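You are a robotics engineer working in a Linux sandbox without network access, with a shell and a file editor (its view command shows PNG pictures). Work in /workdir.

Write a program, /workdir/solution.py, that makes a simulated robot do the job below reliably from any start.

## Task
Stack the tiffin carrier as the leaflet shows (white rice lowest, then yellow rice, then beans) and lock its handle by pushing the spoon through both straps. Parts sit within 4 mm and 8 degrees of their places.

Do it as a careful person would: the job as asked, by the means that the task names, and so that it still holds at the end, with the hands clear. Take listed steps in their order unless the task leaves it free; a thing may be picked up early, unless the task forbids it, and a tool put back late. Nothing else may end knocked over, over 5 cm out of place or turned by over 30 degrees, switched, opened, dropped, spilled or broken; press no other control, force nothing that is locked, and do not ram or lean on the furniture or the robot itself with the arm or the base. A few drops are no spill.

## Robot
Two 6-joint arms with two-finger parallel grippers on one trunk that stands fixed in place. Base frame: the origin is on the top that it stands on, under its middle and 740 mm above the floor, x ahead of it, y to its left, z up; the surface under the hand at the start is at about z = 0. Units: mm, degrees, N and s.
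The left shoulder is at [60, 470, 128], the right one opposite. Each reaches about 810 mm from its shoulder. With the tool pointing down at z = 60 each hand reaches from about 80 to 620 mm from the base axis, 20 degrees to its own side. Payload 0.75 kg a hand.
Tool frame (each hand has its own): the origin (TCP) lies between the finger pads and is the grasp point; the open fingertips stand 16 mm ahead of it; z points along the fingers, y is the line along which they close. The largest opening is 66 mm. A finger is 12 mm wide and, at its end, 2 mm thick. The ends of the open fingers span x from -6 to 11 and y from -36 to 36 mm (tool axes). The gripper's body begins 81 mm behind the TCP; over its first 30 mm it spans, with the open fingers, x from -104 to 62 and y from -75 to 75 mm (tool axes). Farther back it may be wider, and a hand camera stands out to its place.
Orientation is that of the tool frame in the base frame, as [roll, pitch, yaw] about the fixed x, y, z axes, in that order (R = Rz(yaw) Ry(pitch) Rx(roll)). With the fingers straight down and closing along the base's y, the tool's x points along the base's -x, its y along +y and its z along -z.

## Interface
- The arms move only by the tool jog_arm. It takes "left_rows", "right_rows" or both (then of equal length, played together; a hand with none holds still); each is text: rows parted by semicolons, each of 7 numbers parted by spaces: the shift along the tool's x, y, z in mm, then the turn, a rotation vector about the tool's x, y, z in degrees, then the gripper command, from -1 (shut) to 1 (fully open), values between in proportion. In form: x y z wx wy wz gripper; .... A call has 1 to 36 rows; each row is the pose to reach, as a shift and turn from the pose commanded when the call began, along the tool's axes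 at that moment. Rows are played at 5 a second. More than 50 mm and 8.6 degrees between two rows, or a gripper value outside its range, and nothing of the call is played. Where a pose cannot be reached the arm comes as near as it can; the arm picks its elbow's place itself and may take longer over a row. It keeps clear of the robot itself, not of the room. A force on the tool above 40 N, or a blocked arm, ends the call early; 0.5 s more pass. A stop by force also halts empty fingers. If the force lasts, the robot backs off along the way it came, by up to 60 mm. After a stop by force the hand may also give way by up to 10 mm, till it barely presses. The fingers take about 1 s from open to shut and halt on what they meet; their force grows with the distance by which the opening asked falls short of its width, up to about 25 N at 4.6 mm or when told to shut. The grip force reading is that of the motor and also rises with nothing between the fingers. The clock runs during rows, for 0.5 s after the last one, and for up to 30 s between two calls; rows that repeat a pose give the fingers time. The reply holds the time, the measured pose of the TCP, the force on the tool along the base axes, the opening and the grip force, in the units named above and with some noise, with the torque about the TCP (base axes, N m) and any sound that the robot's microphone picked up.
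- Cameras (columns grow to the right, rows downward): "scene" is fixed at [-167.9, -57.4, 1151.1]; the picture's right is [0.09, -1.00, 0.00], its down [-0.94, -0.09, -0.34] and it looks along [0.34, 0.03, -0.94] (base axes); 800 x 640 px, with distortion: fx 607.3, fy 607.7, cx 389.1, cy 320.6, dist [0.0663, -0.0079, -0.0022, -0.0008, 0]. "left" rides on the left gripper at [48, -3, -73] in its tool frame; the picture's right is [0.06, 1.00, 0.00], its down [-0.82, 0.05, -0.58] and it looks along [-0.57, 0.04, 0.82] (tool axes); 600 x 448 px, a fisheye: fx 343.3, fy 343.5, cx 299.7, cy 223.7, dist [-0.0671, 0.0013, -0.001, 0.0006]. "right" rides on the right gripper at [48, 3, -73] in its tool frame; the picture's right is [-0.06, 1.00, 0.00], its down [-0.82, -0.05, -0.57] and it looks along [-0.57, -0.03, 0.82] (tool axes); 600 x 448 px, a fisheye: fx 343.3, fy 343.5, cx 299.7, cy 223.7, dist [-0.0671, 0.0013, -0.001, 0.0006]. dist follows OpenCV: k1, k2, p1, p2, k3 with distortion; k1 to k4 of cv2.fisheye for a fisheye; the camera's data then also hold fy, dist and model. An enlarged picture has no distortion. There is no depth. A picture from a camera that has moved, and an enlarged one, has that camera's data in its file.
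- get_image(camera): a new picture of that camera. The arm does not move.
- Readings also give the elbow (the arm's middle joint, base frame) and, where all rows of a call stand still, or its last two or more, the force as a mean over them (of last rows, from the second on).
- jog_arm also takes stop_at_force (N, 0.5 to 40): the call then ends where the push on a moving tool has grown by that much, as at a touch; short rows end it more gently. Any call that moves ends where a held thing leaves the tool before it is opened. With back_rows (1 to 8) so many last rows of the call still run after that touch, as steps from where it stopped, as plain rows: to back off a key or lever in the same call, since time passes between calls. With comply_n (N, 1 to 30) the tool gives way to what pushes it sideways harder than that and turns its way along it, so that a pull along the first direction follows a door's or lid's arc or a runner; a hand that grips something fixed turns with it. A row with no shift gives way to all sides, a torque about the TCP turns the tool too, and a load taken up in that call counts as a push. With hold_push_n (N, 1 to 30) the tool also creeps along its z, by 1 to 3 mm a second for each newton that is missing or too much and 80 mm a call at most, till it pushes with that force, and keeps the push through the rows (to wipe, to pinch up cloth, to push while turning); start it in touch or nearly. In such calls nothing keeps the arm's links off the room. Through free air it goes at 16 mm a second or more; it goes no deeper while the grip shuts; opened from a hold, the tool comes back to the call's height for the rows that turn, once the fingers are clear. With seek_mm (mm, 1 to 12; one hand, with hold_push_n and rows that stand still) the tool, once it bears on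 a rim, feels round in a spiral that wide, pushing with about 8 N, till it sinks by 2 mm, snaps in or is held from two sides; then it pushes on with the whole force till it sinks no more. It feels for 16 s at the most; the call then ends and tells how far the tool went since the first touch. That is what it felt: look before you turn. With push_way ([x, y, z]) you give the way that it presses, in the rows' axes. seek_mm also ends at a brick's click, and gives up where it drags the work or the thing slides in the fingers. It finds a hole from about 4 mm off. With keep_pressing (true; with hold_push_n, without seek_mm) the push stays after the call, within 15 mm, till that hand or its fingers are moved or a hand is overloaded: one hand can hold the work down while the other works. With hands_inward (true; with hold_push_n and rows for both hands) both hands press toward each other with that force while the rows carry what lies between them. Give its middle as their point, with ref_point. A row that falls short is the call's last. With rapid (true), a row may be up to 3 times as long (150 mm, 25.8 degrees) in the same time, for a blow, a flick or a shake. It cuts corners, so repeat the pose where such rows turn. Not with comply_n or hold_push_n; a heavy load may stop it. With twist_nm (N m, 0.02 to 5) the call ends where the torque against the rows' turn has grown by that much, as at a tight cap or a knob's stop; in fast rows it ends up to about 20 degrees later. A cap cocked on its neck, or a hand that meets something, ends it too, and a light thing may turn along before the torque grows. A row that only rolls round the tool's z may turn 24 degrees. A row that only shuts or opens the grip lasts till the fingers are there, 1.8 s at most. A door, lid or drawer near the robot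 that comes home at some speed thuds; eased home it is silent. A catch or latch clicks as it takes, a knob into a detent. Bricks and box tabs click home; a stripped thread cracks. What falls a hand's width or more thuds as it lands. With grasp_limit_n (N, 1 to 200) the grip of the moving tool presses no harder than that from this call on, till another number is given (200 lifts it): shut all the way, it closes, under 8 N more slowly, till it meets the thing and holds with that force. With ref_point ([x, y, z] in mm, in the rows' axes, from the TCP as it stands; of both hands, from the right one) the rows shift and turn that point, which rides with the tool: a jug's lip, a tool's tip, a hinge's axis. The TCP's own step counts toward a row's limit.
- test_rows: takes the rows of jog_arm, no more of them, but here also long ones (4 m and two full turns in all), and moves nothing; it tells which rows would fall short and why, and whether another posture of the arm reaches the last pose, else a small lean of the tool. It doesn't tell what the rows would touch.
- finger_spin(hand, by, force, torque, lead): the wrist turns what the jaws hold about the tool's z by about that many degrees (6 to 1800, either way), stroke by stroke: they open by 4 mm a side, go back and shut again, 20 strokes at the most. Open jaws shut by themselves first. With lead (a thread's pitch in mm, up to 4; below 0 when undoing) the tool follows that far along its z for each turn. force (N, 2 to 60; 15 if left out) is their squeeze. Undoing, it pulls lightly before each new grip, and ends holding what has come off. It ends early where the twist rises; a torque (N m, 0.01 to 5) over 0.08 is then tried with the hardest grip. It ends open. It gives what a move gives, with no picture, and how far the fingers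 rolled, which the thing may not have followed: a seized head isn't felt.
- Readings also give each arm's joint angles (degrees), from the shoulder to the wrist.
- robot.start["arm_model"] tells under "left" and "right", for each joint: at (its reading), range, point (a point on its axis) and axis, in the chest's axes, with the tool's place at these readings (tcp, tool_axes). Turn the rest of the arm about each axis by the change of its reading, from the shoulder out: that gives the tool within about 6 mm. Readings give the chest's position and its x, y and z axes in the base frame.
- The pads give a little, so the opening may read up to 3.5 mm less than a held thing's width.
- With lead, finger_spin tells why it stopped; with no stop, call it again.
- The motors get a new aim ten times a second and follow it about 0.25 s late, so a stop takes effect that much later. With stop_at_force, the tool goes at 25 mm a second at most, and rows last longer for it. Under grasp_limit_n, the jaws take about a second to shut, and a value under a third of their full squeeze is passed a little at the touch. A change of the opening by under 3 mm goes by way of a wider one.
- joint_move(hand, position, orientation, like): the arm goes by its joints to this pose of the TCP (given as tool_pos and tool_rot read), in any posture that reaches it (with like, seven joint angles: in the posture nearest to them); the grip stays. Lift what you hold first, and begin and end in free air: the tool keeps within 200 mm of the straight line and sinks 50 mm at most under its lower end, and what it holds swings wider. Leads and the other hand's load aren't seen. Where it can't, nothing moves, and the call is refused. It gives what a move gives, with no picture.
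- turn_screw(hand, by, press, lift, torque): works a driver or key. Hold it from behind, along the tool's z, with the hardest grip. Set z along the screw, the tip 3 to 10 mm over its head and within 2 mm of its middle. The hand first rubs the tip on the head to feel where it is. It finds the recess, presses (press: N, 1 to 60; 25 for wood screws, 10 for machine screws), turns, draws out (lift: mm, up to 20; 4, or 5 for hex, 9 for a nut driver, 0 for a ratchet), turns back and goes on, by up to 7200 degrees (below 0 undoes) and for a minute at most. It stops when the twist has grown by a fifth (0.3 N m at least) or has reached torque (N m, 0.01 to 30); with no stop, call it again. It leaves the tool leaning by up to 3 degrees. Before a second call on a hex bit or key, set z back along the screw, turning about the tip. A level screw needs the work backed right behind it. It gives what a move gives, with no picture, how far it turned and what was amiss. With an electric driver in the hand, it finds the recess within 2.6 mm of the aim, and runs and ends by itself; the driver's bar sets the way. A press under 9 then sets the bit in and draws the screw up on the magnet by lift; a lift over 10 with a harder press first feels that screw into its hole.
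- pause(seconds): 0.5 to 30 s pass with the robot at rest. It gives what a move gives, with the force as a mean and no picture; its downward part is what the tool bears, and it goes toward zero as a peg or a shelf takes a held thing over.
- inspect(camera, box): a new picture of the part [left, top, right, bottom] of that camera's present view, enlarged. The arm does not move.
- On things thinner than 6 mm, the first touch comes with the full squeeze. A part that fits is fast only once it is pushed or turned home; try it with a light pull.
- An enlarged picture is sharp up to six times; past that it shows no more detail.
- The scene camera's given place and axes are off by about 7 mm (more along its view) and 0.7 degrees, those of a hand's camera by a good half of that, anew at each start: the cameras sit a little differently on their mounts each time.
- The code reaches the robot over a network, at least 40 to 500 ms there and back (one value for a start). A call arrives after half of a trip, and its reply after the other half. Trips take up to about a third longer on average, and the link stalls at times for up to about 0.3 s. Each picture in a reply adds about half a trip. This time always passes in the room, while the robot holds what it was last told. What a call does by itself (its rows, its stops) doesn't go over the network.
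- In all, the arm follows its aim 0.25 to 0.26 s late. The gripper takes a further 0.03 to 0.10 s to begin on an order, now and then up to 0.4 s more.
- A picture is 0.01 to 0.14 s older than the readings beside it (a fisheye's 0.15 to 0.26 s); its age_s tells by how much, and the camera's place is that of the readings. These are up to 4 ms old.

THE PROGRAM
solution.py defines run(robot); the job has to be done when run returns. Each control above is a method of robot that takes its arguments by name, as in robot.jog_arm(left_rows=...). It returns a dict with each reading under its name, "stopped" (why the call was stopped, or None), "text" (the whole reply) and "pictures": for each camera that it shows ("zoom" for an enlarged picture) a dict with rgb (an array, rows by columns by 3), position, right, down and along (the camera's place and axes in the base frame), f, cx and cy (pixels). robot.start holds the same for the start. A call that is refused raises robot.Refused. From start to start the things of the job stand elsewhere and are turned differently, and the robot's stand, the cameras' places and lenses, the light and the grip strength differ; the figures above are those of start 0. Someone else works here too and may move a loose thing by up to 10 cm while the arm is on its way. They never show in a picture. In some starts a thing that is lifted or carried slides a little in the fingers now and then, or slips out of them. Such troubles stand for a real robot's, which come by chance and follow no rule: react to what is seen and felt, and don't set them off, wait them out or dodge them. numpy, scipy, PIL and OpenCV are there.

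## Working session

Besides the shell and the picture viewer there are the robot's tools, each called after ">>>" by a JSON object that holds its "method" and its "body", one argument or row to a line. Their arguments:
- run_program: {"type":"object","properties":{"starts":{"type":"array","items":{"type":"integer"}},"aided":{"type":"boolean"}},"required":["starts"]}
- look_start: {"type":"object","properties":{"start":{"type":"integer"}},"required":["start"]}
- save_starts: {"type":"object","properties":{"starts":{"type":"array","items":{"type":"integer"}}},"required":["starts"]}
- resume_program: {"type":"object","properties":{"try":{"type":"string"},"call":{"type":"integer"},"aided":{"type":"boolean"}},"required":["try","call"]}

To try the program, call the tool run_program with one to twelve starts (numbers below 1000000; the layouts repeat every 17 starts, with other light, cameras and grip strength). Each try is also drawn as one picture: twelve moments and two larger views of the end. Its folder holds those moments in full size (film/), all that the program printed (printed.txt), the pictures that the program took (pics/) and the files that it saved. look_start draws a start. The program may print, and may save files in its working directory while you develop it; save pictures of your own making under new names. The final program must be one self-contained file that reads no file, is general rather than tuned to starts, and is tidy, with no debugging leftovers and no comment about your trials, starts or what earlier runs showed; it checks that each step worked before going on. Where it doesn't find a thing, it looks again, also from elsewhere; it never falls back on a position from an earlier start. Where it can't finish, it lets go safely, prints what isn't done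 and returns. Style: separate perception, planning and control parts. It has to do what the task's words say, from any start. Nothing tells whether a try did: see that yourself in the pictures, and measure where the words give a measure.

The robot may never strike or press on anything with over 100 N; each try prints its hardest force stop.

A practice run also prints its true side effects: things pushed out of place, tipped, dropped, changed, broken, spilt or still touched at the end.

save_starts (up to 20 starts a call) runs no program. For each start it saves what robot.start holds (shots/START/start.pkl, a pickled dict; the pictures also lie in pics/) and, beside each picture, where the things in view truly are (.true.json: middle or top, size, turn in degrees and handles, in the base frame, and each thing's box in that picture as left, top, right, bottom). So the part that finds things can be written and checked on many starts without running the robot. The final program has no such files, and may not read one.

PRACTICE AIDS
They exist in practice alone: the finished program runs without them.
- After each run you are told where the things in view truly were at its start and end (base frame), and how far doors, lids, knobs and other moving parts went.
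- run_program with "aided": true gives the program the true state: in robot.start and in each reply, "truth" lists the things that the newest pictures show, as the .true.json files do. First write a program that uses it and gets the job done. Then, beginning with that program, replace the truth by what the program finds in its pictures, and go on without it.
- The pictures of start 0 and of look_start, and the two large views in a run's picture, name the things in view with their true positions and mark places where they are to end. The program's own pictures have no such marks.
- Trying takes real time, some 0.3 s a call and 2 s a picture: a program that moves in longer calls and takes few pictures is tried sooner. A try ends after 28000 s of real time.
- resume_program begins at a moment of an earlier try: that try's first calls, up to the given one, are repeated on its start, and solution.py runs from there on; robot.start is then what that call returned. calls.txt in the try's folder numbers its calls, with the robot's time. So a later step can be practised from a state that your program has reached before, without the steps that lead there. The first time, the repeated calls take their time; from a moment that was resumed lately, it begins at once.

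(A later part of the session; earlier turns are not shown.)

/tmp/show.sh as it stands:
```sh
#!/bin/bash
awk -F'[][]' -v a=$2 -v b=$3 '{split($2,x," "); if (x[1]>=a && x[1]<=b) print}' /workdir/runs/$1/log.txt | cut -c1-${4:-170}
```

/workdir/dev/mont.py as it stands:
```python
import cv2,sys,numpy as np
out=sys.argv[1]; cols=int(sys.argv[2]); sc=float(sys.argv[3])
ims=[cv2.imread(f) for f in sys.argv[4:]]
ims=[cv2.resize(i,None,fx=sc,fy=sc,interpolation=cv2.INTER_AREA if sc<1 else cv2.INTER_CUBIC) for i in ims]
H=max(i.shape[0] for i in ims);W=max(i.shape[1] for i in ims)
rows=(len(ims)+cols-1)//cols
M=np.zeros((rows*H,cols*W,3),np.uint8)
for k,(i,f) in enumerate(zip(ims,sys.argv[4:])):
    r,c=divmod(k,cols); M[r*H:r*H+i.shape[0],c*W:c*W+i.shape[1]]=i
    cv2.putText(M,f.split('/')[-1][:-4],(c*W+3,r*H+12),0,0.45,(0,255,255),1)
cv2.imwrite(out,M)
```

>>> {"method": "run_program", "body": {
  "starts": [109,110,111,112,113,114,115,116,117,120,125,132]
}}

```text
start 109: the program ran to its end; ended at 709 s after 401 calls; force stops 0; side effects: none; picture: runs/024_start109/film.png
truly, at the start (base frame, mm): tiffin carrier frame middle [377.0, 42.0, 92.0], turned -91.0 degrees; deep tiffin tier middle [222.0, -17.0, 29.0], turned -172.0 degrees; medium tiffin tier middle [271.0, 417.0, 25.0], turned 64.0 degrees; shallow tiffin tier middle [152.0, 202.0, 21.0], turned -117.0 degrees; tiffin lid middle [391.0, -123.0, 12.0], turned -59.0 degrees; carrier handle middle [472.0, 198.0, 29.0], turned 109.0 degrees; locking spoon middle [229.0, -349.0, 23.0], turned -69.0 degrees; leaflet middle [604.0, -164.0, 133.0], turned -92.0 degrees; spoon block middle [231.0, -356.0, 12.0], turned -69.0 degrees
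truly, at the end (base frame, mm): tiffin carrier frame middle [380.0, 40.0, 92.0], turned -90.0 degrees; deep tiffin tier middle [381.0, 38.0, 32.0], turned -90.0 degrees; medium tiffin tier middle [381.0, 38.0, 82.0], turned -90.0 degrees; shallow tiffin tier middle [381.0, 38.0, 124.0], turned -90.0 degrees; tiffin lid middle [382.0, 39.0, 153.0], turned 46.0 degrees; carrier handle middle [381.0, 41.0, 194.0], turned 90.0 degrees; locking spoon middle [379.0, 28.0, 167.0], turned -90.0 degrees; spoon block middle [231.0, -356.0, 12.0], turned -69.0 degrees
The carrier is stacked and locked.
calls 401 sim 709s real 1810s

start 110: the program ran to its end; ended at 745 s after 395 calls; force stops 0; side effects: none; picture: runs/024_start110/film.png
truly, at the start (base frame, mm): tiffin carrier frame middle [276.0, 141.0, 92.0], turned -77.0 degrees; deep tiffin tier middle [387.0, -53.0, 29.0], turned -152.0 degrees; medium tiffin tier middle [360.0, 470.0, 25.0], turned 172.0 degrees; shallow tiffin tier middle [469.0, 120.0, 21.0], turned 29.0 degrees; tiffin lid middle [312.0, -250.0, 12.0], turned -137.0 degrees; carrier handle middle [253.0, 303.0, 29.0], turned 15.0 degrees; locking spoon middle [142.0, -152.0, 23.0], turned -98.0 degrees; spoon block middle [141.0, -159.0, 12.0], turned -98.0 degrees; leaflet middle [612.0, -202.0, 133.0], turned -90.0 degrees
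truly, at the end (base frame, mm): tiffin carrier frame middle [277.0, 141.0, 92.0], turned -77.0 degrees; deep tiffin tier middle [278.0, 140.0, 32.0], turned 102.0 degrees; medium tiffin tier middle [279.0, 139.0, 82.0], turned 103.0 degrees; shallow tiffin tier middle [278.0, 139.0, 124.0], turned -77.0 degrees; tiffin lid middle [278.0, 141.0, 153.0], turned 116.0 degrees; carrier handle middle [278.0, 140.0, 194.0], turned -77.0 degrees; locking spoon middle [274.0, 154.0, 167.0], turned 104.0 degrees
The carrier is stacked and locked.
calls 395 sim 745s real 1880s

start 111: the program ran to its end; ended at 779 s after 431 calls; force stops 0; side effects: none; picture: runs/024_start111/film.png
truly, at the start (base frame, mm): tiffin carrier frame middle [425.0, -102.0, 92.0], turned 160.0 degrees; deep tiffin tier middle [168.0, -12.0, 29.0], turned 167.0 degrees; medium tiffin tier middle [272.0, 491.0, 25.0], turned 175.0 degrees; shallow tiffin tier middle [328.0, 330.0, 21.0], turned -101.0 degrees; tiffin lid middle [415.0, -344.0, 12.0], turned 19.0 degrees; carrier handle middle [261.0, 111.0, 29.0], turned 19.0 degrees; locking spoon middle [295.0, -271.0, 23.0], turned -97.0 degrees; spoon block middle [294.0, -278.0, 12.0], turned -97.0 degrees; leaflet middle [651.0, -204.0, 133.0], turned -90.0 degrees
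truly, at the end (base frame, mm): tiffin carrier frame middle [426.0, -101.0, 92.0], turned 159.0 degrees; deep tiffin tier middle [426.0, -101.0, 32.0], turned 159.0 degrees; medium tiffin tier middle [427.0, -101.0, 82.0], turned 160.0 degrees; shallow tiffin tier middle [427.0, -100.0, 124.0], turned -21.0 degrees; tiffin lid middle [426.0, -99.0, 153.0], turned 58.0 degrees; carrier handle middle [425.0, -100.0, 194.0], turned -21.0 degrees; locking spoon middle [413.0, -97.0, 167.0], turned 159.0 degrees; spoon block middle [294.0, -277.0, 12.0], turned -97.0 degrees
Trouble with the spoon: the right hand cannot put the spoon down as it holds it
The carrier is stacked and locked.
calls 431 sim 779s real 1959s

start 112: the program ran to its end; ended at 552 s after 372 calls; force stops 0; side effects: none; picture: runs/024_start112/film.png
truly, at the start (base frame, mm): tiffin carrier frame middle [211.0, 66.0, 92.0], turned 106.0 degrees; deep tiffin tier middle [194.0, -116.0, 29.0], turned -2.0 degrees; medium tiffin tier middle [252.0, 409.0, 25.0], turned -175.0 degrees; shallow tiffin tier middle [523.0, 15.0, 21.0], turned 146.0 degrees; tiffin lid middle [350.0, -115.0, 12.0], turned -8.0 degrees; carrier handle middle [340.0, 279.0, 29.0], turned -39.0 degrees; locking spoon middle [298.0, -323.0, 23.0], turned -89.0 degrees; spoon block middle [298.0, -330.0, 12.0], turned -89.0 degrees; leaflet middle [555.0, -321.0, 133.0], turned -86.0 degrees
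truly, at the end (base frame, mm): tiffin carrier frame middle [211.0, 65.0, 92.0], turned 106.0 degrees; deep tiffin tier middle [212.0, 65.0, 32.0], turned -74.0 degrees; medium tiffin tier middle [212.0, 65.0, 82.0], turned 106.0 degrees; shallow tiffin tier middle [211.0, 64.0, 124.0], turned 106.0 degrees; tiffin lid middle [211.0, 66.0, 153.0], turned 97.0 degrees; carrier handle middle [211.0, 66.0, 194.0], turned -74.0 degrees; locking spoon middle [215.0, 53.0, 167.0], turned -74.0 degrees; spoon block middle [298.0, -330.0, 12.0], turned -89.0 degrees; leaflet middle [555.0, -321.0, 133.0], turned -86.0 degrees
Trouble with the white rice: the white rice is not where it was
The carrier is stacked and locked.
calls 372 sim 552s real 1583s

start 113: the program ran to its end; ended at 725 s after 432 calls; force stops 0; side effects: none; picture: runs/024_start113/film.png
truly, at the start (base frame, mm): tiffin carrier frame middle [335.0, 186.0, 92.0], turned 13.0 degrees; deep tiffin tier middle [292.0, 29.0, 29.0], turned -171.0 degrees; medium tiffin tier middle [406.0, 522.0, 25.0], turned -177.0 degrees; shallow tiffin tier middle [230.0, 338.0, 21.0], turned -91.0 degrees; tiffin lid middle [355.0, -178.0, 12.0], turned -58.0 degrees; carrier handle middle [464.0, 347.0, 29.0], turned -83.0 degrees; locking spoon middle [132.0, -142.0, 23.0], turned -117.0 degrees; leaflet middle [620.0, -247.0, 133.0], turned -100.0 degrees
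truly, at the end (base frame, mm): tiffin carrier frame middle [337.0, 184.0, 92.0], turned 12.0 degrees; deep tiffin tier middle [337.0, 184.0, 32.0], turned 12.0 degrees; medium tiffin tier middle [337.0, 184.0, 82.0], turned 12.0 degrees; shallow tiffin tier middle [337.0, 185.0, 124.0], turned -168.0 degrees; tiffin lid middle [337.0, 184.0, 153.0], turned -29.0 degrees; carrier handle middle [336.0, 185.0, 194.0], turned -168.0 degrees; locking spoon middle [349.0, 186.0, 167.0], turned 12.0 degrees
Trouble with the yellow rice: the yellow rice has slid toward the fingertips
The carrier is stacked and locked.
calls 432 sim 725s real 1904s

start 114: the program ran to its end; ended at 682 s after 361 calls; force stops 0; side effects: none; picture: runs/024_start114/film.png
truly, at the start (base frame, mm): tiffin carrier frame middle [180.0, -15.0, 92.0], turned -11.0 degrees; deep tiffin tier middle [497.0, 143.0, 29.0], turned 101.0 degrees; medium tiffin tier middle [502.0, 346.0, 25.0], turned 90.0 degrees; shallow tiffin tier middle [310.0, 241.0, 21.0], turned -155.0 degrees; tiffin lid middle [420.0, -85.0, 12.0], turned 173.0 degrees; carrier handle middle [348.0, 103.0, 29.0], turned 6.0 degrees; locking spoon middle [284.0, -215.0, 23.0], turned -113.0 degrees; spoon block middle [281.0, -222.0, 12.0], turned -113.0 degrees; leaflet middle [647.0, -183.0, 133.0], turned -94.0 degrees
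truly, at the end (base frame, mm): tiffin carrier frame middle [181.0, -14.0, 92.0], turned -11.0 degrees; deep tiffin tier middle [180.0, -13.0, 32.0], turned -12.0 degrees; medium tiffin tier middle [180.0, -14.0, 82.0], turned -12.0 degrees; shallow tiffin tier middle [179.0, -13.0, 124.0], turned 169.0 degrees; tiffin lid middle [180.0, -14.0, 153.0], turned 9.0 degrees; carrier handle middle [180.0, -14.0, 194.0], turned -12.0 degrees; locking spoon middle [194.0, -16.0, 167.0], turned -11.0 degrees; spoon block middle [280.0, -223.0, 12.0], turned -114.0 degrees
The carrier is stacked and locked.
calls 361 sim 682s real 1719s

start 115: the program ran to its end; ended at 837 s after 503 calls; force stops 0; side effects: none; picture: runs/024_start115/film.png
truly, at the start (base frame, mm): tiffin carrier frame middle [499.0, 26.0, 92.0], turned -84.0 degrees; deep tiffin tier middle [170.0, -124.0, 29.0], turned -43.0 degrees; medium tiffin tier middle [236.0, 342.0, 25.0], turned 85.0 degrees; shallow tiffin tier middle [282.0, 112.0, 21.0], turned 86.0 degrees; tiffin lid middle [381.0, -358.0, 12.0], turned -48.0 degrees; carrier handle middle [405.0, 291.0, 29.0], turned 126.0 degrees; locking spoon middle [240.0, -398.0, 23.0], turned -109.0 degrees; spoon block middle [237.0, -404.0, 12.0], turned -109.0 degrees; leaflet middle [584.0, -310.0, 133.0], turned -88.0 degrees
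truly, at the end (base frame, mm): tiffin carrier frame middle [500.0, 28.0, 92.0], turned -87.0 degrees; deep tiffin tier middle [500.0, 29.0, 32.0], turned -87.0 degrees; medium tiffin tier middle [499.0, 29.0, 82.0], turned -87.0 degrees; shallow tiffin tier middle [500.0, 29.0, 124.0], turned 93.0 degrees; tiffin lid middle [500.0, 28.0, 153.0], turned -63.0 degrees; carrier handle middle [499.0, 29.0, 194.0], turned -86.0 degrees; locking spoon middle [500.0, 13.0, 167.0], turned -87.0 degrees; spoon block middle [237.0, -405.0, 12.0], turned -109.0 degrees; leaflet middle [584.0, -310.0, 133.0], turned -88.0 degrees
Trouble with the lid: the right arm was stopped: stopped in row 10 (right hand): the held thing left the tool; the commanded pose is now the measured one
Trouble with the handle: the right arm was stopped: stopped in row 4 (left hand): the held thing left the tool; the commanded pose is now the measured one
The carrier is stacked and locked.
calls 503 sim 836s real 2032s

start 116: the program ran to its end; ended at 1189 s after 602 calls; force stops 0; side effects: none; picture: runs/024_start116/film.png
truly, at the start (base frame, mm): tiffin carrier frame middle [270.0, 76.0, 92.0], turned 2.0 degrees; deep tiffin tier middle [152.0, -121.0, 29.0], turned 12.0 degrees; medium tiffin tier middle [224.0, 399.0, 25.0], turned -159.0 degrees; shallow tiffin tier middle [131.0, 236.0, 21.0], turned 103.0 degrees; tiffin lid middle [315.0, -336.0, 12.0], turned -93.0 degrees; carrier handle middle [432.0, 122.0, 29.0], turned -178.0 degrees; locking spoon middle [183.0, -333.0, 23.0], turned -69.0 degrees; leaflet middle [563.0, -216.0, 133.0], turned -92.0 degrees; spoon block middle [185.0, -340.0, 12.0], turned -69.0 degrees
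truly, at the end (base frame, mm): tiffin carrier frame middle [271.0, 74.0, 92.0], turned 1.0 degrees; deep tiffin tier middle [270.0, 72.0, 32.0], turned 1.0 degrees; medium tiffin tier middle [271.0, 73.0, 82.0], turned 1.0 degrees; shallow tiffin tier middle [272.0, 73.0, 124.0], turned 1.0 degrees; tiffin lid middle [271.0, 74.0, 153.0], turned -16.0 degrees; carrier handle middle [271.0, 73.0, 194.0], turned 2.0 degrees; locking spoon middle [284.0, 74.0, 167.0], turned 1.0 degrees; spoon block middle [183.0, -333.0, 12.0], turned -69.0 degrees; leaflet middle [563.0, -216.0, 133.0], turned -92.0 degrees
Trouble with the spoon: the spoon has slid toward the fingertips
Trouble with the spoon: the left arm finds no free way
Trouble with the spoon: the left arm finds no free way
Trouble with the spoon: the left arm finds no free way
Trouble with the spoon: the left arm finds no free way
Trouble with the spoon: the left arm finds no free way
Trouble with the spoon: the left arm finds no free way
Trouble with the spoon: the left arm finds no free way
Trouble with the spoon: the left arm finds no free way
The carrier is stacked and locked.
calls 602 sim 1189s real 2728s

start 117: the program ran to its end; ended at 437 s after 289 calls; force stops 0; side effects: none; picture: runs/024_start117/film.png
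truly, at the start (base frame, mm): tiffin carrier frame middle [97.0, 143.0, 92.0], turned 43.0 degrees; deep tiffin tier middle [244.0, -63.0, 29.0], turned 84.0 degrees; medium tiffin tier middle [95.0, 313.0, 25.0], turned -172.0 degrees; shallow tiffin tier middle [262.0, 172.0, 21.0], turned -90.0 degrees; tiffin lid middle [269.0, -341.0, 12.0], turned 14.0 degrees; carrier handle middle [323.0, 339.0, 29.0], turned 19.0 degrees; locking spoon middle [118.0, -296.0, 23.0], turned -124.0 degrees; leaflet middle [492.0, -119.0, 133.0], turned -94.0 degrees; spoon block middle [114.0, -302.0, 12.0], turned -124.0 degrees
truly, at the end (base frame, mm): tiffin carrier frame middle [98.0, 144.0, 92.0], turned 42.0 degrees; deep tiffin tier middle [78.0, 165.0, 32.0], turned 46.0 degrees; medium tiffin tier middle [95.0, 313.0, 25.0], turned -172.0 degrees; shallow tiffin tier middle [262.0, 172.0, 21.0], turned -90.0 degrees; tiffin lid middle [269.0, -341.0, 12.0], turned 14.0 degrees; carrier handle middle [323.0, 339.0, 29.0], turned 19.0 degrees; locking spoon middle [118.0, -296.0, 23.0], turned -124.0 degrees; spoon block middle [114.0, -302.0, 12.0], turned -124.0 degrees
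Trouble with the white rice: the white rice has left the hand
Trouble with the white rice: not found: white rice
Trouble with the white rice: not found: white rice
Giving up: the white rice could not be brought into the carrier
Not in the carrier: white rice, yellow rice, beans, lid, handle, spoon
calls 289 sim 437s real 1110s

start 120: the program ran to its end; ended at 686 s after 405 calls; force stops 0; side effects: none; picture: runs/024_start120/film.png
truly, at the start (base frame, mm): tiffin carrier frame middle [419.0, 81.0, 92.0], turned 178.0 degrees; deep tiffin tier middle [245.0, 15.0, 29.0], turned -180.0 degrees; medium tiffin tier middle [381.0, 474.0, 25.0], turned 61.0 degrees; shallow tiffin tier middle [115.0, 199.0, 21.0], turned -57.0 degrees; tiffin lid middle [322.0, -211.0, 12.0], turned -52.0 degrees; carrier handle middle [516.0, 305.0, 29.0], turned -31.0 degrees; locking spoon middle [158.0, -272.0, 23.0], turned -70.0 degrees; spoon block middle [161.0, -279.0, 12.0], turned -70.0 degrees; leaflet middle [625.0, -238.0, 133.0], turned -97.0 degrees
truly, at the end (base frame, mm): tiffin carrier frame middle [419.0, 81.0, 92.0], turned 178.0 degrees; deep tiffin tier middle [419.0, 80.0, 32.0], turned -2.0 degrees; medium tiffin tier middle [419.0, 81.0, 82.0], turned -2.0 degrees; shallow tiffin tier middle [420.0, 81.0, 124.0], turned -2.0 degrees; tiffin lid middle [419.0, 80.0, 153.0], turned 22.0 degrees; carrier handle middle [420.0, 81.0, 194.0], turned 178.0 degrees; locking spoon middle [406.0, 81.0, 167.0], turned 179.0 degrees; spoon block middle [161.0, -280.0, 12.0], turned -71.0 degrees
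The carrier is stacked and locked.
calls 405 sim 686s real 1776s

start 125: the program ran to its end; ended at 657 s after 416 calls; force stops 0; side effects: none; picture: runs/024_start125/film.png
truly, at the start (base frame, mm): tiffin carrier frame middle [407.0, 138.0, 92.0], turned 169.0 degrees; deep tiffin tier middle [207.0, -183.0, 29.0], turned -92.0 degrees; medium tiffin tier middle [275.0, 377.0, 25.0], turned -149.0 degrees; shallow tiffin tier middle [231.0, -21.0, 21.0], turned -53.0 degrees; tiffin lid middle [434.0, -372.0, 12.0], turned 156.0 degrees; carrier handle middle [269.0, 169.0, 29.0], turned 94.0 degrees; locking spoon middle [231.0, -397.0, 23.0], turned -114.0 degrees; spoon block middle [228.0, -403.0, 12.0], turned -114.0 degrees; leaflet middle [657.0, -263.0, 133.0], turned -90.0 degrees
truly, at the end (base frame, mm): tiffin carrier frame middle [407.0, 138.0, 92.0], turned 169.0 degrees; deep tiffin tier middle [407.0, 137.0, 32.0], turned 169.0 degrees; medium tiffin tier middle [408.0, 137.0, 82.0], turned -11.0 degrees; shallow tiffin tier middle [407.0, 137.0, 124.0], turned -11.0 degrees; tiffin lid middle [407.0, 138.0, 153.0], turned -128.0 degrees; carrier handle middle [407.0, 137.0, 194.0], turned 169.0 degrees; locking spoon middle [395.0, 140.0, 167.0], turned 169.0 degrees; spoon block middle [228.0, -404.0, 12.0], turned -114.0 degrees
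The carrier is stacked and locked.
calls 416 sim 657s real 1785s

start 132: the program ran to its end; ended at 1068 s after 649 calls; force stops 0; side effects: none; picture: runs/024_start132/film.png
truly, at the start (base frame, mm): tiffin carrier frame middle [499.0, 26.0, 92.0], turned -84.0 degrees; deep tiffin tier middle [170.0, -124.0, 29.0], turned -43.0 degrees; medium tiffin tier middle [236.0, 342.0, 25.0], turned 85.0 degrees; shallow tiffin tier middle [282.0, 112.0, 21.0], turned 86.0 degrees; tiffin lid middle [381.0, -358.0, 12.0], turned -48.0 degrees; carrier handle middle [405.0, 291.0, 29.0], turned 126.0 degrees; locking spoon middle [239.0, -398.0, 23.0], turned -109.0 degrees; spoon block middle [237.0, -405.0, 12.0], turned -109.0 degrees; leaflet middle [584.0, -310.0, 133.0], turned -88.0 degrees
truly, at the end (base frame, mm): tiffin carrier frame middle [499.0, 26.0, 92.0], turned -84.0 degrees; deep tiffin tier middle [499.0, 24.0, 32.0], turned 96.0 degrees; medium tiffin tier middle [500.0, 24.0, 82.0], turned -85.0 degrees; shallow tiffin tier middle [500.0, 25.0, 124.0], turned 96.0 degrees; tiffin lid middle [501.0, 26.0, 153.0], turned 47.0 degrees; carrier handle middle [499.0, 26.0, 194.0], turned 96.0 degrees; locking spoon middle [499.0, 37.0, 167.0], turned 96.0 degrees; spoon block middle [237.0, -405.0, 12.0], turned -109.0 degrees; leaflet middle [584.0, -310.0, 133.0], turned -88.0 degrees
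Trouble with the white rice: the white rice has left the hand
Trouble with the white rice: the white rice is not where it was
Trouble with the yellow rice: the left arm was stopped: stopped in row 14 (left hand): the held thing left the tool; the commanded pose is now the measured one
Trouble with the yellow rice: the yellow rice does not go over the straps
The carrier is stacked and locked.
calls 649 sim 1068s real 2556s
```

```bash
cd /workdir && mkdir -p src_024 && cp src/*.py src_024/; grep -E "== (plan|TROUBLE|identify|in_place|search|recover)|STOPPED" runs/024_start117/log.txt | tail -n +8 | head -24 | cut -c1-170; grep -c "out of reach" runs/024_*/log.txt
```

```text
[ 41    56] == plan white rice left cost 0.3 tilt 0 at [ 5.3 50.8 41. ] last True [ 92.2 142.    2.7]
[ 61   104] == TROUBLE the white rice has left the hand
[ 61   104] == recover white rice
[ 65   109] == identify None [ 91.7 141.8]  white rice: n348 0.21 0.21 0.18 0.17
[ 66   109] == identify None [ 91.7 141.8]  white rice: n337 0.37 0.36 0.34 0.29
[ 66   109] == search  white rice
[ 72   132] == identify None [0. 5.]  white rice: n34 0.24 0.21 0.20 0.17
[ 78   147] == identify None [ 25. -10.]  white rice: n273 0.12 0.11 0.11 0.11
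[123   205] == identify None [10. 20.]  white rice: n132 0.14 0.13 0.12 0.12
[137   224] == identify None [ 15. -30.]  white rice: n261 0.14 0.13 0.12 0.12
[144   241] == identify None [-5. 40.]  white rice: n267 0.12 0.11 0.11 0.10
[148   245] == identify None [ 5. 30.]  white rice: n194 0.25 0.25 0.21 0.19
[167   270] == identify None [  5. -35.]  white rice: n292 0.12 0.11 0.11 0.11
[180   283] == TROUBLE not found: white rice
[180   283] == recover white rice
[181   284] == search  white rice
[185   292] == identify None [0. 0.]  white rice: n37 0.25 0.21 0.19 0.18
[233   359] == identify None [10. 20.]  white rice: n133 0.15 0.14 0.14 0.13
[256   396] == identify None [10. 35.]  white rice: n194 0.25 0.21 0.20 0.19
[275   421] == identify None [  5. -35.]  white rice: n289 0.12 0.11 0.11 0.11
[288   434] == TROUBLE not found: white rice
[288   434] == TROUBLE the white rice could not be brought into the carrier
runs/024_start109/log.txt:0
runs/024_start110/log.txt:0
runs/024_start111/log.txt:0
runs/024_start112/log.txt:0
runs/024_start113/log.txt:0
runs/024_start114/log.txt:0
runs/024_start115/log.txt:0
runs/024_start116/log.txt:0
runs/024_start117/log.txt:0
runs/024_start120/log.txt:0
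runs/024_start125/log.txt:0
runs/024_start132/log.txt:0
```

```bash
cd /workdir && grep -E "== (plan|TROUBLE|identify|in_place|search|recover)|STOPPED" runs/024_start116/log.txt | sed -n '/plan spoon/,$p' | cut -c1-150; echo; grep -E "== (plan|TROUBLE|identify|in_place|search|recover)|STOPPED" runs/024_start111/log.txt | sed -n '/plan spoon/,$p' | cut -c1-150
```

```text
[299   472] == plan spoon right cost 16.1 tilt 16 at [-33.5  -0.   -6.2] last False [ 120.  -100.     4.8]
[311   504] == TROUBLE the spoon has slid toward the fingertips
[311   504] == recover spoon
[318   518] == plan spoon right cost 16.9 tilt 16 at [-33.5   0.   -6.2] last False [ 120.  -100.     4.8]
[338   569] == plan spoon left cost 10.3 tilt 0 at [41.  0. -7.] last True [277.5  73.9 172.1]
[352   610] == TROUBLE the left arm finds no free way
[353   624] == TROUBLE the left arm finds no free way
[353   624] == recover spoon
[360   643] == plan spoon left cost 10.6 tilt 0 at [41.  0. -7.] last True [278.7  73.6 171.8]
[372   671] == TROUBLE the left arm finds no free way
[373   686] == TROUBLE the left arm finds no free way
[373   686] == recover spoon
[380   705] == plan spoon left cost 11.9 tilt 0 at [41.  0. -7.] last True [279.1  73.5 171.7]
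[393   735] == TROUBLE the left arm finds no free way
[395   750] == TROUBLE the left arm finds no free way
[395   750] == recover spoon
[402   769] == plan spoon left cost 13.2 tilt 0 at [41.  0. -7.] last True [279.3  73.6 171.6]
[414   796] == TROUBLE the left arm finds no free way
[415   810] == TROUBLE the left arm finds no free way
[415   810] == recover spoon
[422   827] == plan spoon left cost 14.6 tilt 0 at [41.  0. -7.] last True [279.4  73.5 171.6]
[436   856] == TROUBLE the left arm finds no free way
[437   870] == TROUBLE the left arm finds no free way
[437   870] == recover spoon
[444   888] == plan spoon left cost 16.1 tilt 0 at [41.  0. -7.] last True [279.5  73.4 171.6]
[458   916] == TROUBLE the left arm finds no free way
[459   929] == TROUBLE the left arm finds no free way
[459   929] == recover spoon
[466   947] == plan spoon left cost 17.5 tilt 0 at [41.  0. -7.] last True [279.5  73.4 171.6]
[480   976] == TROUBLE the left arm finds no free way
[481   990] == TROUBLE the left arm finds no free way
[481   990] == recover spoon
[488  1008] == plan spoon left cost 19.0 tilt 0 at [41.  0. -7.] last True [279.6  73.3 171.6]
[503  1040] == TROUBLE the left arm finds no free way
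[505  1056] == TROUBLE the left arm finds no free way
[505  1056] == recover spoon
[512  1074] == plan spoon left cost 19.3 tilt 8 at [79.9 -0.  -7.6] last True [279.6  73.4 171.6]
[598  1171] == in_place spoon True

[324   594] == plan spoon right cost 6.6 tilt 4 at [40.4  0.  -9.8] last True [407.9 -99.5 172.1]
[335   628] == TROUBLE the right hand cannot put the spoon down as it holds it
[335   628] == recover spoon
[343   642] == plan spoon right cost 8.1 tilt 4 at [40.4  0.  -9.8] last True [408.  -99.6 172.1]
[412   744] == in_place spoon False
[426   762] == in_place spoon True
```

```bash
cd /workdir && /tmp/show.sh 024_start117 49 66 200 | sed 's/miss\[[^]]*\]//; s/sag\[[^]]*\]//' | cut -c1-150; R=runs/024_start117; ls $R/ov_0[56]* | xargs -n1 basename | tr '\n' ' '; python3 dev/mont.py /tmp/m.png 3 0.7 $R/ov_059.jpg $R/ov_065.jpg $R/ov_066.jpg
```

```text
[ 49    79]    fit l white rice  q0.62 n274 d[ 0.3 -0.2  0.  -0.  -0.   0.1] sd[2.  1.9 2.6 0.4 0.5 0.5]
[ 49    79]    wide l white rice  q0.62 n274 d[ 0.3 -0.2  0.  -0.  -0.   0.1]
[ 50    81]  move l  2 want[ 0.    0.    0.4   0.49 -0.55 -0.14]  xyz[ 0.5 -0.2 -0.7]  F[ 0. -1.  2.] w21.7
[ 51    81]    fit l white rice  q0.63 n276 d[-0.1  0.1 -0.1  0.   0.   0. ] sd[1.3 1.2 1.7 0.3 0.4 0.3]
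[ 51    81]    wide l white rice  q0.63 n276 d[-0.1  0.1 -0.1  0.   0.   0. ]
[ 52    83]  jaws left 0 -> 2.3
[ 53    86]  move l  9 want[ 0.   -1.4  -5.74 -0.01  7.14  0.07]  xyz[ -0.1   2.2 -13.9]  F[-0. -2. -7.] w2.0
[ 54    86]    fit l white rice  q0.68 n255 d[ 2.2  1.6 -6.   0.6 -0.6  3.1] sd[1.3 1.3 1.8 1.5 1.6 1.5]
[ 54    86] == insert white rice
[ 54    86] == line_up white rice
[ 54    86] == post_watcher white rice
[ 55    93]  move r 23 want[ 94.98 -10.87   4.91  -8.54 -36.92  11.7 ]  xyz[ 0.8 -0.   0.2]  F[-1.  2.  3.] w65.8
[ 56    93]    fit r frame       q0.63 n658 d[ 3.4 -2.5  0.1 -0.1 -0.2 -0.4] sd[10.2 10.8 10.7  1.2  1.1  1.1]
[ 56    93]    wide r frame       q0.63 n658 d[ 3.4 -2.4  0.  -0.1 -0.2 -0.5]
[ 57    93]    fit l white rice  q0.69 n255 d[ 0.2 -0.  -0.3 -0.  -0.2  0.1] sd[0.6 0.5 0.5 0.4 0.6 0.3]
[ 58    98]  move l 15 want[  0.58 -33.53  21.06   0.07  11.23  19.  ]  xyz[-0.3 -0.1  4.2]  F[ 1. -9. -1.] w2.0
[ 59    98]    fit l white rice  q0.66 n255 d[ 0.  -0.  -0.1  0.   0.   0.1] sd[0.5 0.4 0.4 0.3 0.5 0.3]
[ 59    98]    wide l white rice  q0.66 n255 d[ 0.  -0.1 -0.2  0.   0.   0.1]
[ 60   102]  move l  9 want[  0.54 -20.02  13.24  -0.21   6.21  11.68]  xyz[-0.6  1.5  2.5]  F[ 0. -6.  1.] w2.0
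[ 61   104]  move l  7 want[-14.86  -1.33  11.51  -0.16  -9.75   0.2 ]  xyz[0.5 1.3 0.9]  F[ 0. -2. -0.] w0.0
[ 61   104] == TROUBLE the white rice has left the hand
[ 61   104] == recover white rice
[ 61   104] == release white rice 24.0
[ 62   106]  jaws left 22 -> 21.8
[ 63   108]  move l  5 want[-0.03  0.5  -5.11  0.    4.6  -0.  ]  xyz[-0.3  1.1  1.5]  F[ 0.  4. -3.] w21.8
[ 64   109]  move l  2 want[ 0.    0.62 -3.53  0.    2.9   0.02]  xyz[ 0.  -0.2 -0. ]  F[ 1.  3. -4.] w21.8
[ 65   109] == identify None [ 91.7 141.8]  white rice: n348 0.21 0.21 0.18 0.17
[ 66   109] == identify None [ 91.7 141.8]  white rice: n337 0.37 0.36 0.34 0.29
[ 66   109] == search  white rice
[ 66   109] == park  right
ov_051.jpg ov_054.jpg ov_056.jpg ov_057.jpg ov_059.jpg ov_065.jpg ov_066.jpg 
```

View /tmp/m.png

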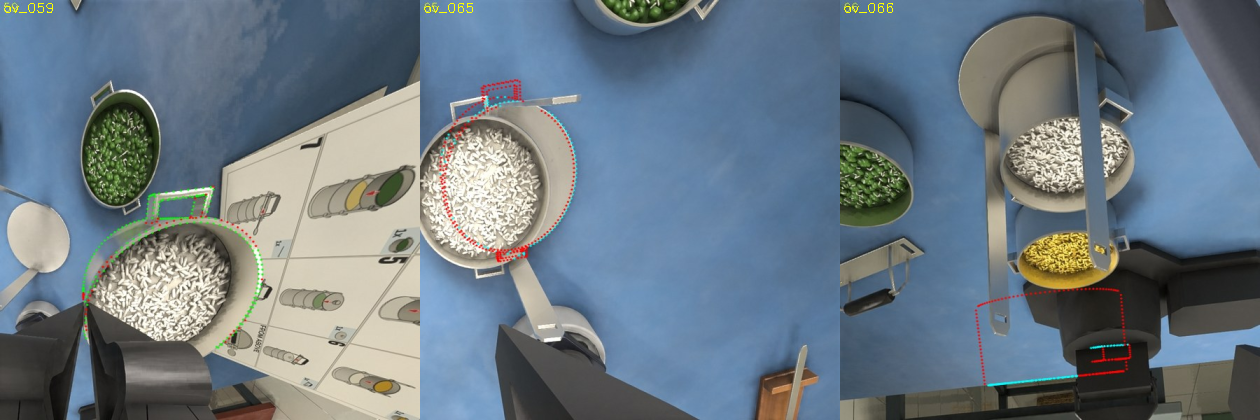

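```bash
cd /workdir && /tmp/show.sh 024_start116 303 353 200 | sed 's/miss\[[^]]*\]//; s/sag\[[^]]*\]//' | cut -c1-140 | grep -v wide; echo; /tmp/show.sh 024_start111 326 336 200 | sed 's/miss\[[^]]*\]//; s/sag\[[^]]*\]//' | cut -c1-140 | grep -v wide
```

```text
[303   495]    fit r spoon       q0.89 n181 d[-1.   0.2 -0.4  0.2  0.5  0.2] sd[4.5 4.2 4.6 1.7 2.1 1. ]
[304   497]  move r  7 want[ -1.59   3.59   7.21  -1.43 -10.92   0.01]  xyz[ 2.  -1.  -0.1]  F[1. 1. 2.] w43.8
[305   497]    fit r spoon       q0.89 n180 d[ 0.3  0.1 -0.3  0.2  0.2  0. ] sd[2.5 2.1 2.8 1.5 1.8 0.6]
[305   497] == close_on spoon
[306   499]  move r  4 want[-0.93  2.75  3.68 -0.91 -6.85  0.35]  xyz[-1.1  1.7  4.6]  F[-4.  0. 24.] w43.8
[307   499]    fit r spoon       q0.89 n140 d[-0.2 -0.3 -0.3  0.   0.4  0.2] sd[2.3 1.7 2.1 1.4 1.6 0.5]
[308   500]  move r  1 want[ 0.   -0.08 -0.04  0.01  0.12 -0.03]  xyz[ 0.6 -0.6  1.1]  F[ 2.  2. -3.] w43.6
[309   502]  jaws right 0 -> 6.7
[310   504]  move r  9 want[ 0.   -6.02 -4.27  0.97 10.08 -2.27]  xyz[-1.  -2.9 -1.5]  F[-1. -1. -3.] w6.7
[311   504]    fit r spoon       q0.51 n113 d[-0.   0.2  0.2  0.   0.3  0.1] sd[2.  1.2 2.3 2.  2.1 1.5]
[311   504] == TROUBLE the spoon has slid toward the fingertips
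[311   504] == recover spoon
[311   504] == set_down spoon
[312   506]  move r  2 want[ 0.37  2.27 -0.37 -0.62 -0.71  1.29]  xyz[ 0.3  0.5 -0.6]  F[-1. -5. -1.] w6.7
[313   506]    fit r spoon       q0.52 n114 d[ 0.1 -0.2  0.2 -0.   0.3 -0.3] sd[1.9 0.4 2.1 2.  1.8 0.3]
[314   510]  move r 13 want[ 6.59 13.05 -3.89 -6.69  6.18 10.07]  xyz[0.  0.6 1.2]  F[ 0. -5. -0.] w6.7
[315   512]  move r  7 want[-0.16  2.64  1.13 -0.2  -3.5   1.16]  xyz[-1.1 -0.1  2.1]  F[-2.  2. 10.] w6.7
[315   512] == release spoon 75.0
[316   514]  jaws right 44 -> 43.9
[317   518]  move r 16 want[  4.11  -3.   -11.86   2.88  15.13  -1.33]  xyz[-2.  -2.3 -2. ]  F[ 0. -1. -4.] w43.9
[318   518]    fit r spoon       q0.89 n206 d[ 2.5  1.4  0.2  0.2 -0.2  1.1] sd[6.3 6.1 3.2 1.2 1.2 3.2]
[318   518] == plan spoon right cost 16.9 tilt 16 at [-33.5   0.   -6.2] last False [ 120.  -100.     4.8]
[318   518] == pick spoon
[318   518] == park  left
[319   532]  move r 22 want[-4.76 -7.35  4.36  2.39 -4.99 85.01]  xyz[0.8 1.2 2.1]  F[ 1.  5. -0.] w43.9
[320   538]  move r 22 want[-4.55 -6.99  4.6   2.31 -4.99 85.17]  xyz[ 0.3 -0.3 -0.4]  F[2. 6. 1.] w43.9
[321   538]    fit r spoon       q0.88 n317 d[ 0.7 -0.4  1.8  0.2  0.3  0.1] sd[5.  4.9 4.7 1.9 2.3 1.3]
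[322   540]  move r  6 want[ -2.1    2.78   6.88  -1.02 -10.23  -0.04]  xyz[ 0.9  0.8 -0.2]  F[-1.  1.  2.] w43.9
[323   540]    fit r spoon       q0.86 n267 d[ 0.3 -0.1 -0.5  0.  -0.1  0.1] sd[2.5 2.2 1.9 1.  0.7 0.6]
[323   540] == close_on spoon
[324   542]  move r  4 want[-1.19  2.97  3.8  -1.08 -6.84  0.77]  xyz[-0.4  0.1 -0.5]  F[-1.  1.  2.] w43.9
[325   542]    fit r spoon       q0.82 n265 d[-0.  -0.2 -0.4 -0.  -0.   0. ] sd[2.1 1.8 1.5 0.7 0.6 0.5]
[326   544]  jaws right 0 -> 6.8
[327   546]  move r  9 want[ 0.   -6.35 -4.17  1.11 10.27 -2.49]  xyz[-0.7 -2.4 -0.6]  F[ 0. -1. -5.] w6.8
[328   546]    fit r spoon       q0.83 n193 d[ 0.3  0.1  0.  -0.3  0.1  0.1] sd[1.8 1.3 1.8 1.6 1.6 1.5]
[328   546] == set_down spoon
[329   549]  move r  6 want[15.   -5.14 -6.27  0.61 11.18 -2.34]  xyz[ 0.3 -0.7 -1.2]  F[ 1.  0. -4.] w6.8
[330   553]  move r 20 want[  6.83  10.94  -0.05  -8.82 -22.   -42.12]  xyz[-1.3  1.7 -1.7]  F[-0. -1.  2.] w6.8
[331   558]  move r 20 want[ -3.28   7.96  -1.29   6.46 -22.88 -60.35]  xyz[ 0.2 -1.9 -0.1]  F[-1. -5.  0.] w6.8
[332   558]    fit r spoon       q0.82 n197 d[ 0.3 -0.1 -0.2 -0.3  0.  -0.1] sd[1.4 0.3 0.9 0.9 0.6 0.2]
[333   560]  move r  5 want[-0.09  3.37  1.56 -1.64 -5.13  2.31]  xyz[0.7 3.3 2.2]  F[-0.  1.  3.] w6.8
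[334   562]  move r  6 want[-0.03  1.79  1.13 -0.72 -2.38  1.19]  xyz[1.7 1.7 6.6]  F[-3. -6. 22.] w6.8
[335   563]  move r  1 want[ 0.   -0.08 -0.03  0.05  0.1  -0.06]  xyz[ 0.2 -1.  -0.5]  F[-0.  2. -1.] w6.8
[335   563] == release spoon 75.0
[336   565]  jaws right 44 -> 43.5
[337   569]  move r 16 want[  2.02 -13.25  -1.81   3.89  15.03  -3.22]  xyz[ 0.6 -3.8 -3.6]  F[ 1.  0. -4.] w43.5
[338   569]    fit r spoon       q0.89 n325 d[ 0.6  0.3  2.4  0.1 -0.7  0. ] sd[6.7 6.4 5.1 1.1 1.2 3.2]
[338   569] == plan spoon left cost 10.3 tilt 0 at [41.  0. -7.] last True [277.5  73.9 172.1]
[338   569] == pick spoon
[338   569] == park  right
[339   584]  move r 22 want[-88.79 -12.29 -34.25  11.29  61.36 -35.97]  xyz[-1.9 -0.   2.4]  F[-0. -0. -4.] w65.7
[340   591]  move l 26 want[-66.92  22.25 -30.43   0.81  10.02  39.23]  xyz[ 2.8 -3.3 -5. ]  F[-1.  5. -5.] w44.0
[341   595]  move l 16 want[-15.34  43.69 -18.14   0.1  -26.12  -0.79]  xyz[-1.9 -1.  -3.6]  F[ 0.  9. -1.] w44.0
[342   595]    fit l spoon       q0.85 n326 d[ 1.9 -1.7 -0.1 -0.3 -0.7 -0.3] sd[5.3 6.1 6.8 1.8 2.2 1.4]
[343   597]  move l  6 want[ 0.28  0.99  6.43  0.73 -7.41  0.12]  xyz[-1.7 -1.4  1.5]  F[ 1. -0.  3.] w44.0
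[344   597]    fit l spoon       q0.85 n274 d[ 0.4 -0.1 -0.  -0.3  0.2  0.1] sd[2.2 2.4 3.3 1.6 0.6 0.5]
[344   597] == close_on spoon
[345   599]  move l  4 want[ 0.25  1.38  3.21  0.25 -4.49 -0.37]  xyz[ 0.5 -0.7 -0.4]  F[-0.  0.  4.] w44.0
[346   599]    fit l spoon       q0.87 n276 d[ 0.3 -0.3 -0.1 -0.1  0.2  0. ] sd[1.9 2.  2.7 1.5 0.5 0.4]
[347   601]  jaws left 0 -> 7.0
[348   603]  move l  9 want[ 0.   -2.3  -4.09 -0.04  6.39  0.2 ]  xyz[ 1.4  1.9 -8.1]  F[-0. -1. -3.] w7.0
[349   603]    fit l spoon       q0.83 n242 d[-1.2 -0.1  0.  -0.2  0.2  0.1] sd[1.5 1.6 1.7 2.  1.6 1.5]
[349   603] == insert spoon
[349   603] == line_up spoon
[349   603] == post_watcher spoon
[350   610]  move r 26 want[ 45.    19.35   9.72  53.9  -53.89 -76.5 ]  xyz[ 0.9  0.2 -6.3]  F[-1. -0.  2.] w65.7
[351   610]    fit r frame       q0.59 n264 d[-3.1 -0.1 -0.4  0.2  1.6 -0.7] sd[7.9 4.9 6.3 0.9 1.1 1.1]
[351   610]    fit r handle      q0.65 n375 d[ 1.8 -0.1  0.  -0.   1.   0.6] sd[0.6 0.6 0.6 0.3 0.5 0.5]
[352   610]    fit l spoon       q0.85 n241 d[-0.1  0.1 -0.  -0.1 -0.  -0.1] sd[0.4 0.3 0.5 1.8 0.5 0.2]
[352   610] == TROUBLE the left arm finds no free way
[352   610] == park  right
[353   624]  move r 26 want[-45.17 -19.23  -9.33 -53.33  54.2   76.59]  xyz[-3.3  0.9  1.6]  F[ 1.  0. -2.] w65.7
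[353   624] == TROUBLE the left arm finds no free way
[353   624] == recover spoon
[353   624] == set_down spoon

[326   613]  move r  4 want[ 0.   -9.84  7.6  -0.05  2.2  -0.44]  xyz[0.5 2.5 1.4]  F[7. 9. 4.] w43.7
[327   618]  move r 19 want[-17.56 -30.11  72.32  14.59 -35.99  59.  ]  xyz[ 0.8 -0.1  5.2]  F[ 2.  2. -0.] w43.7
[328   618]    fit r spoon       q0.87 n263 d[ 2.4 -0.3  0.7  0.1 -0.6 -0.3] sd[4.5 5.  5.3 1.7 2.1 1.1]
[329   620]  move r  7 want[ 0.79  6.35  4.65 -0.35 -9.7   0.85]  xyz[ 1.1 -0.9 -1.1]  F[ 1. -1.  2.] w43.7
[330   620]    fit r spoon       q0.87 n269 d[ 0.6  0.2  0.2  0.2  0.1 -0.2] sd[2.1 2.3 2.1 1.5 0.6 0.6]
[330   620] == close_on spoon
[331   623]  move r  4 want[ 0.31  3.61  2.44  0.43 -6.47 -0.3 ]  xyz[ 0.2  1.9 -0.7]  F[0. 1. 3.] w43.7
[332   623]    fit r spoon       q0.85 n264 d[ 0.6  0.3 -0.1  0.2  0.1 -0.1] sd[1.7 1.9 1.7 1.4 0.4 0.5]
[333   625]  jaws right 0 -> 7.2
[334   628]  move r  9 want[ 0.   -5.65 -3.96 -0.48  9.59  0.76]  xyz[-2.6 -0.7 -1.9]  F[ 1.  0. -4.] w7.2
[335   628]    fit r spoon       q0.77 n 99 d[-0.2 -0.1 -0.   0.1  0.   0. ] sd[1.2 1.1 1.6 2.  1.6 1.5]
[335   628] == insert spoon
[335   628] == line_up spoon
[335   628] == TROUBLE the right hand cannot put the spoon down as it holds it
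[335   628] == recover spoon
[335   628] == set_down spoon
[336   630]  move r  2 want[-0.44  1.59  0.1   0.63 -1.75 -0.83]  xyz[ 0.2  0.8 -1.6]  F[-3.  0.  0.] w7.2
```

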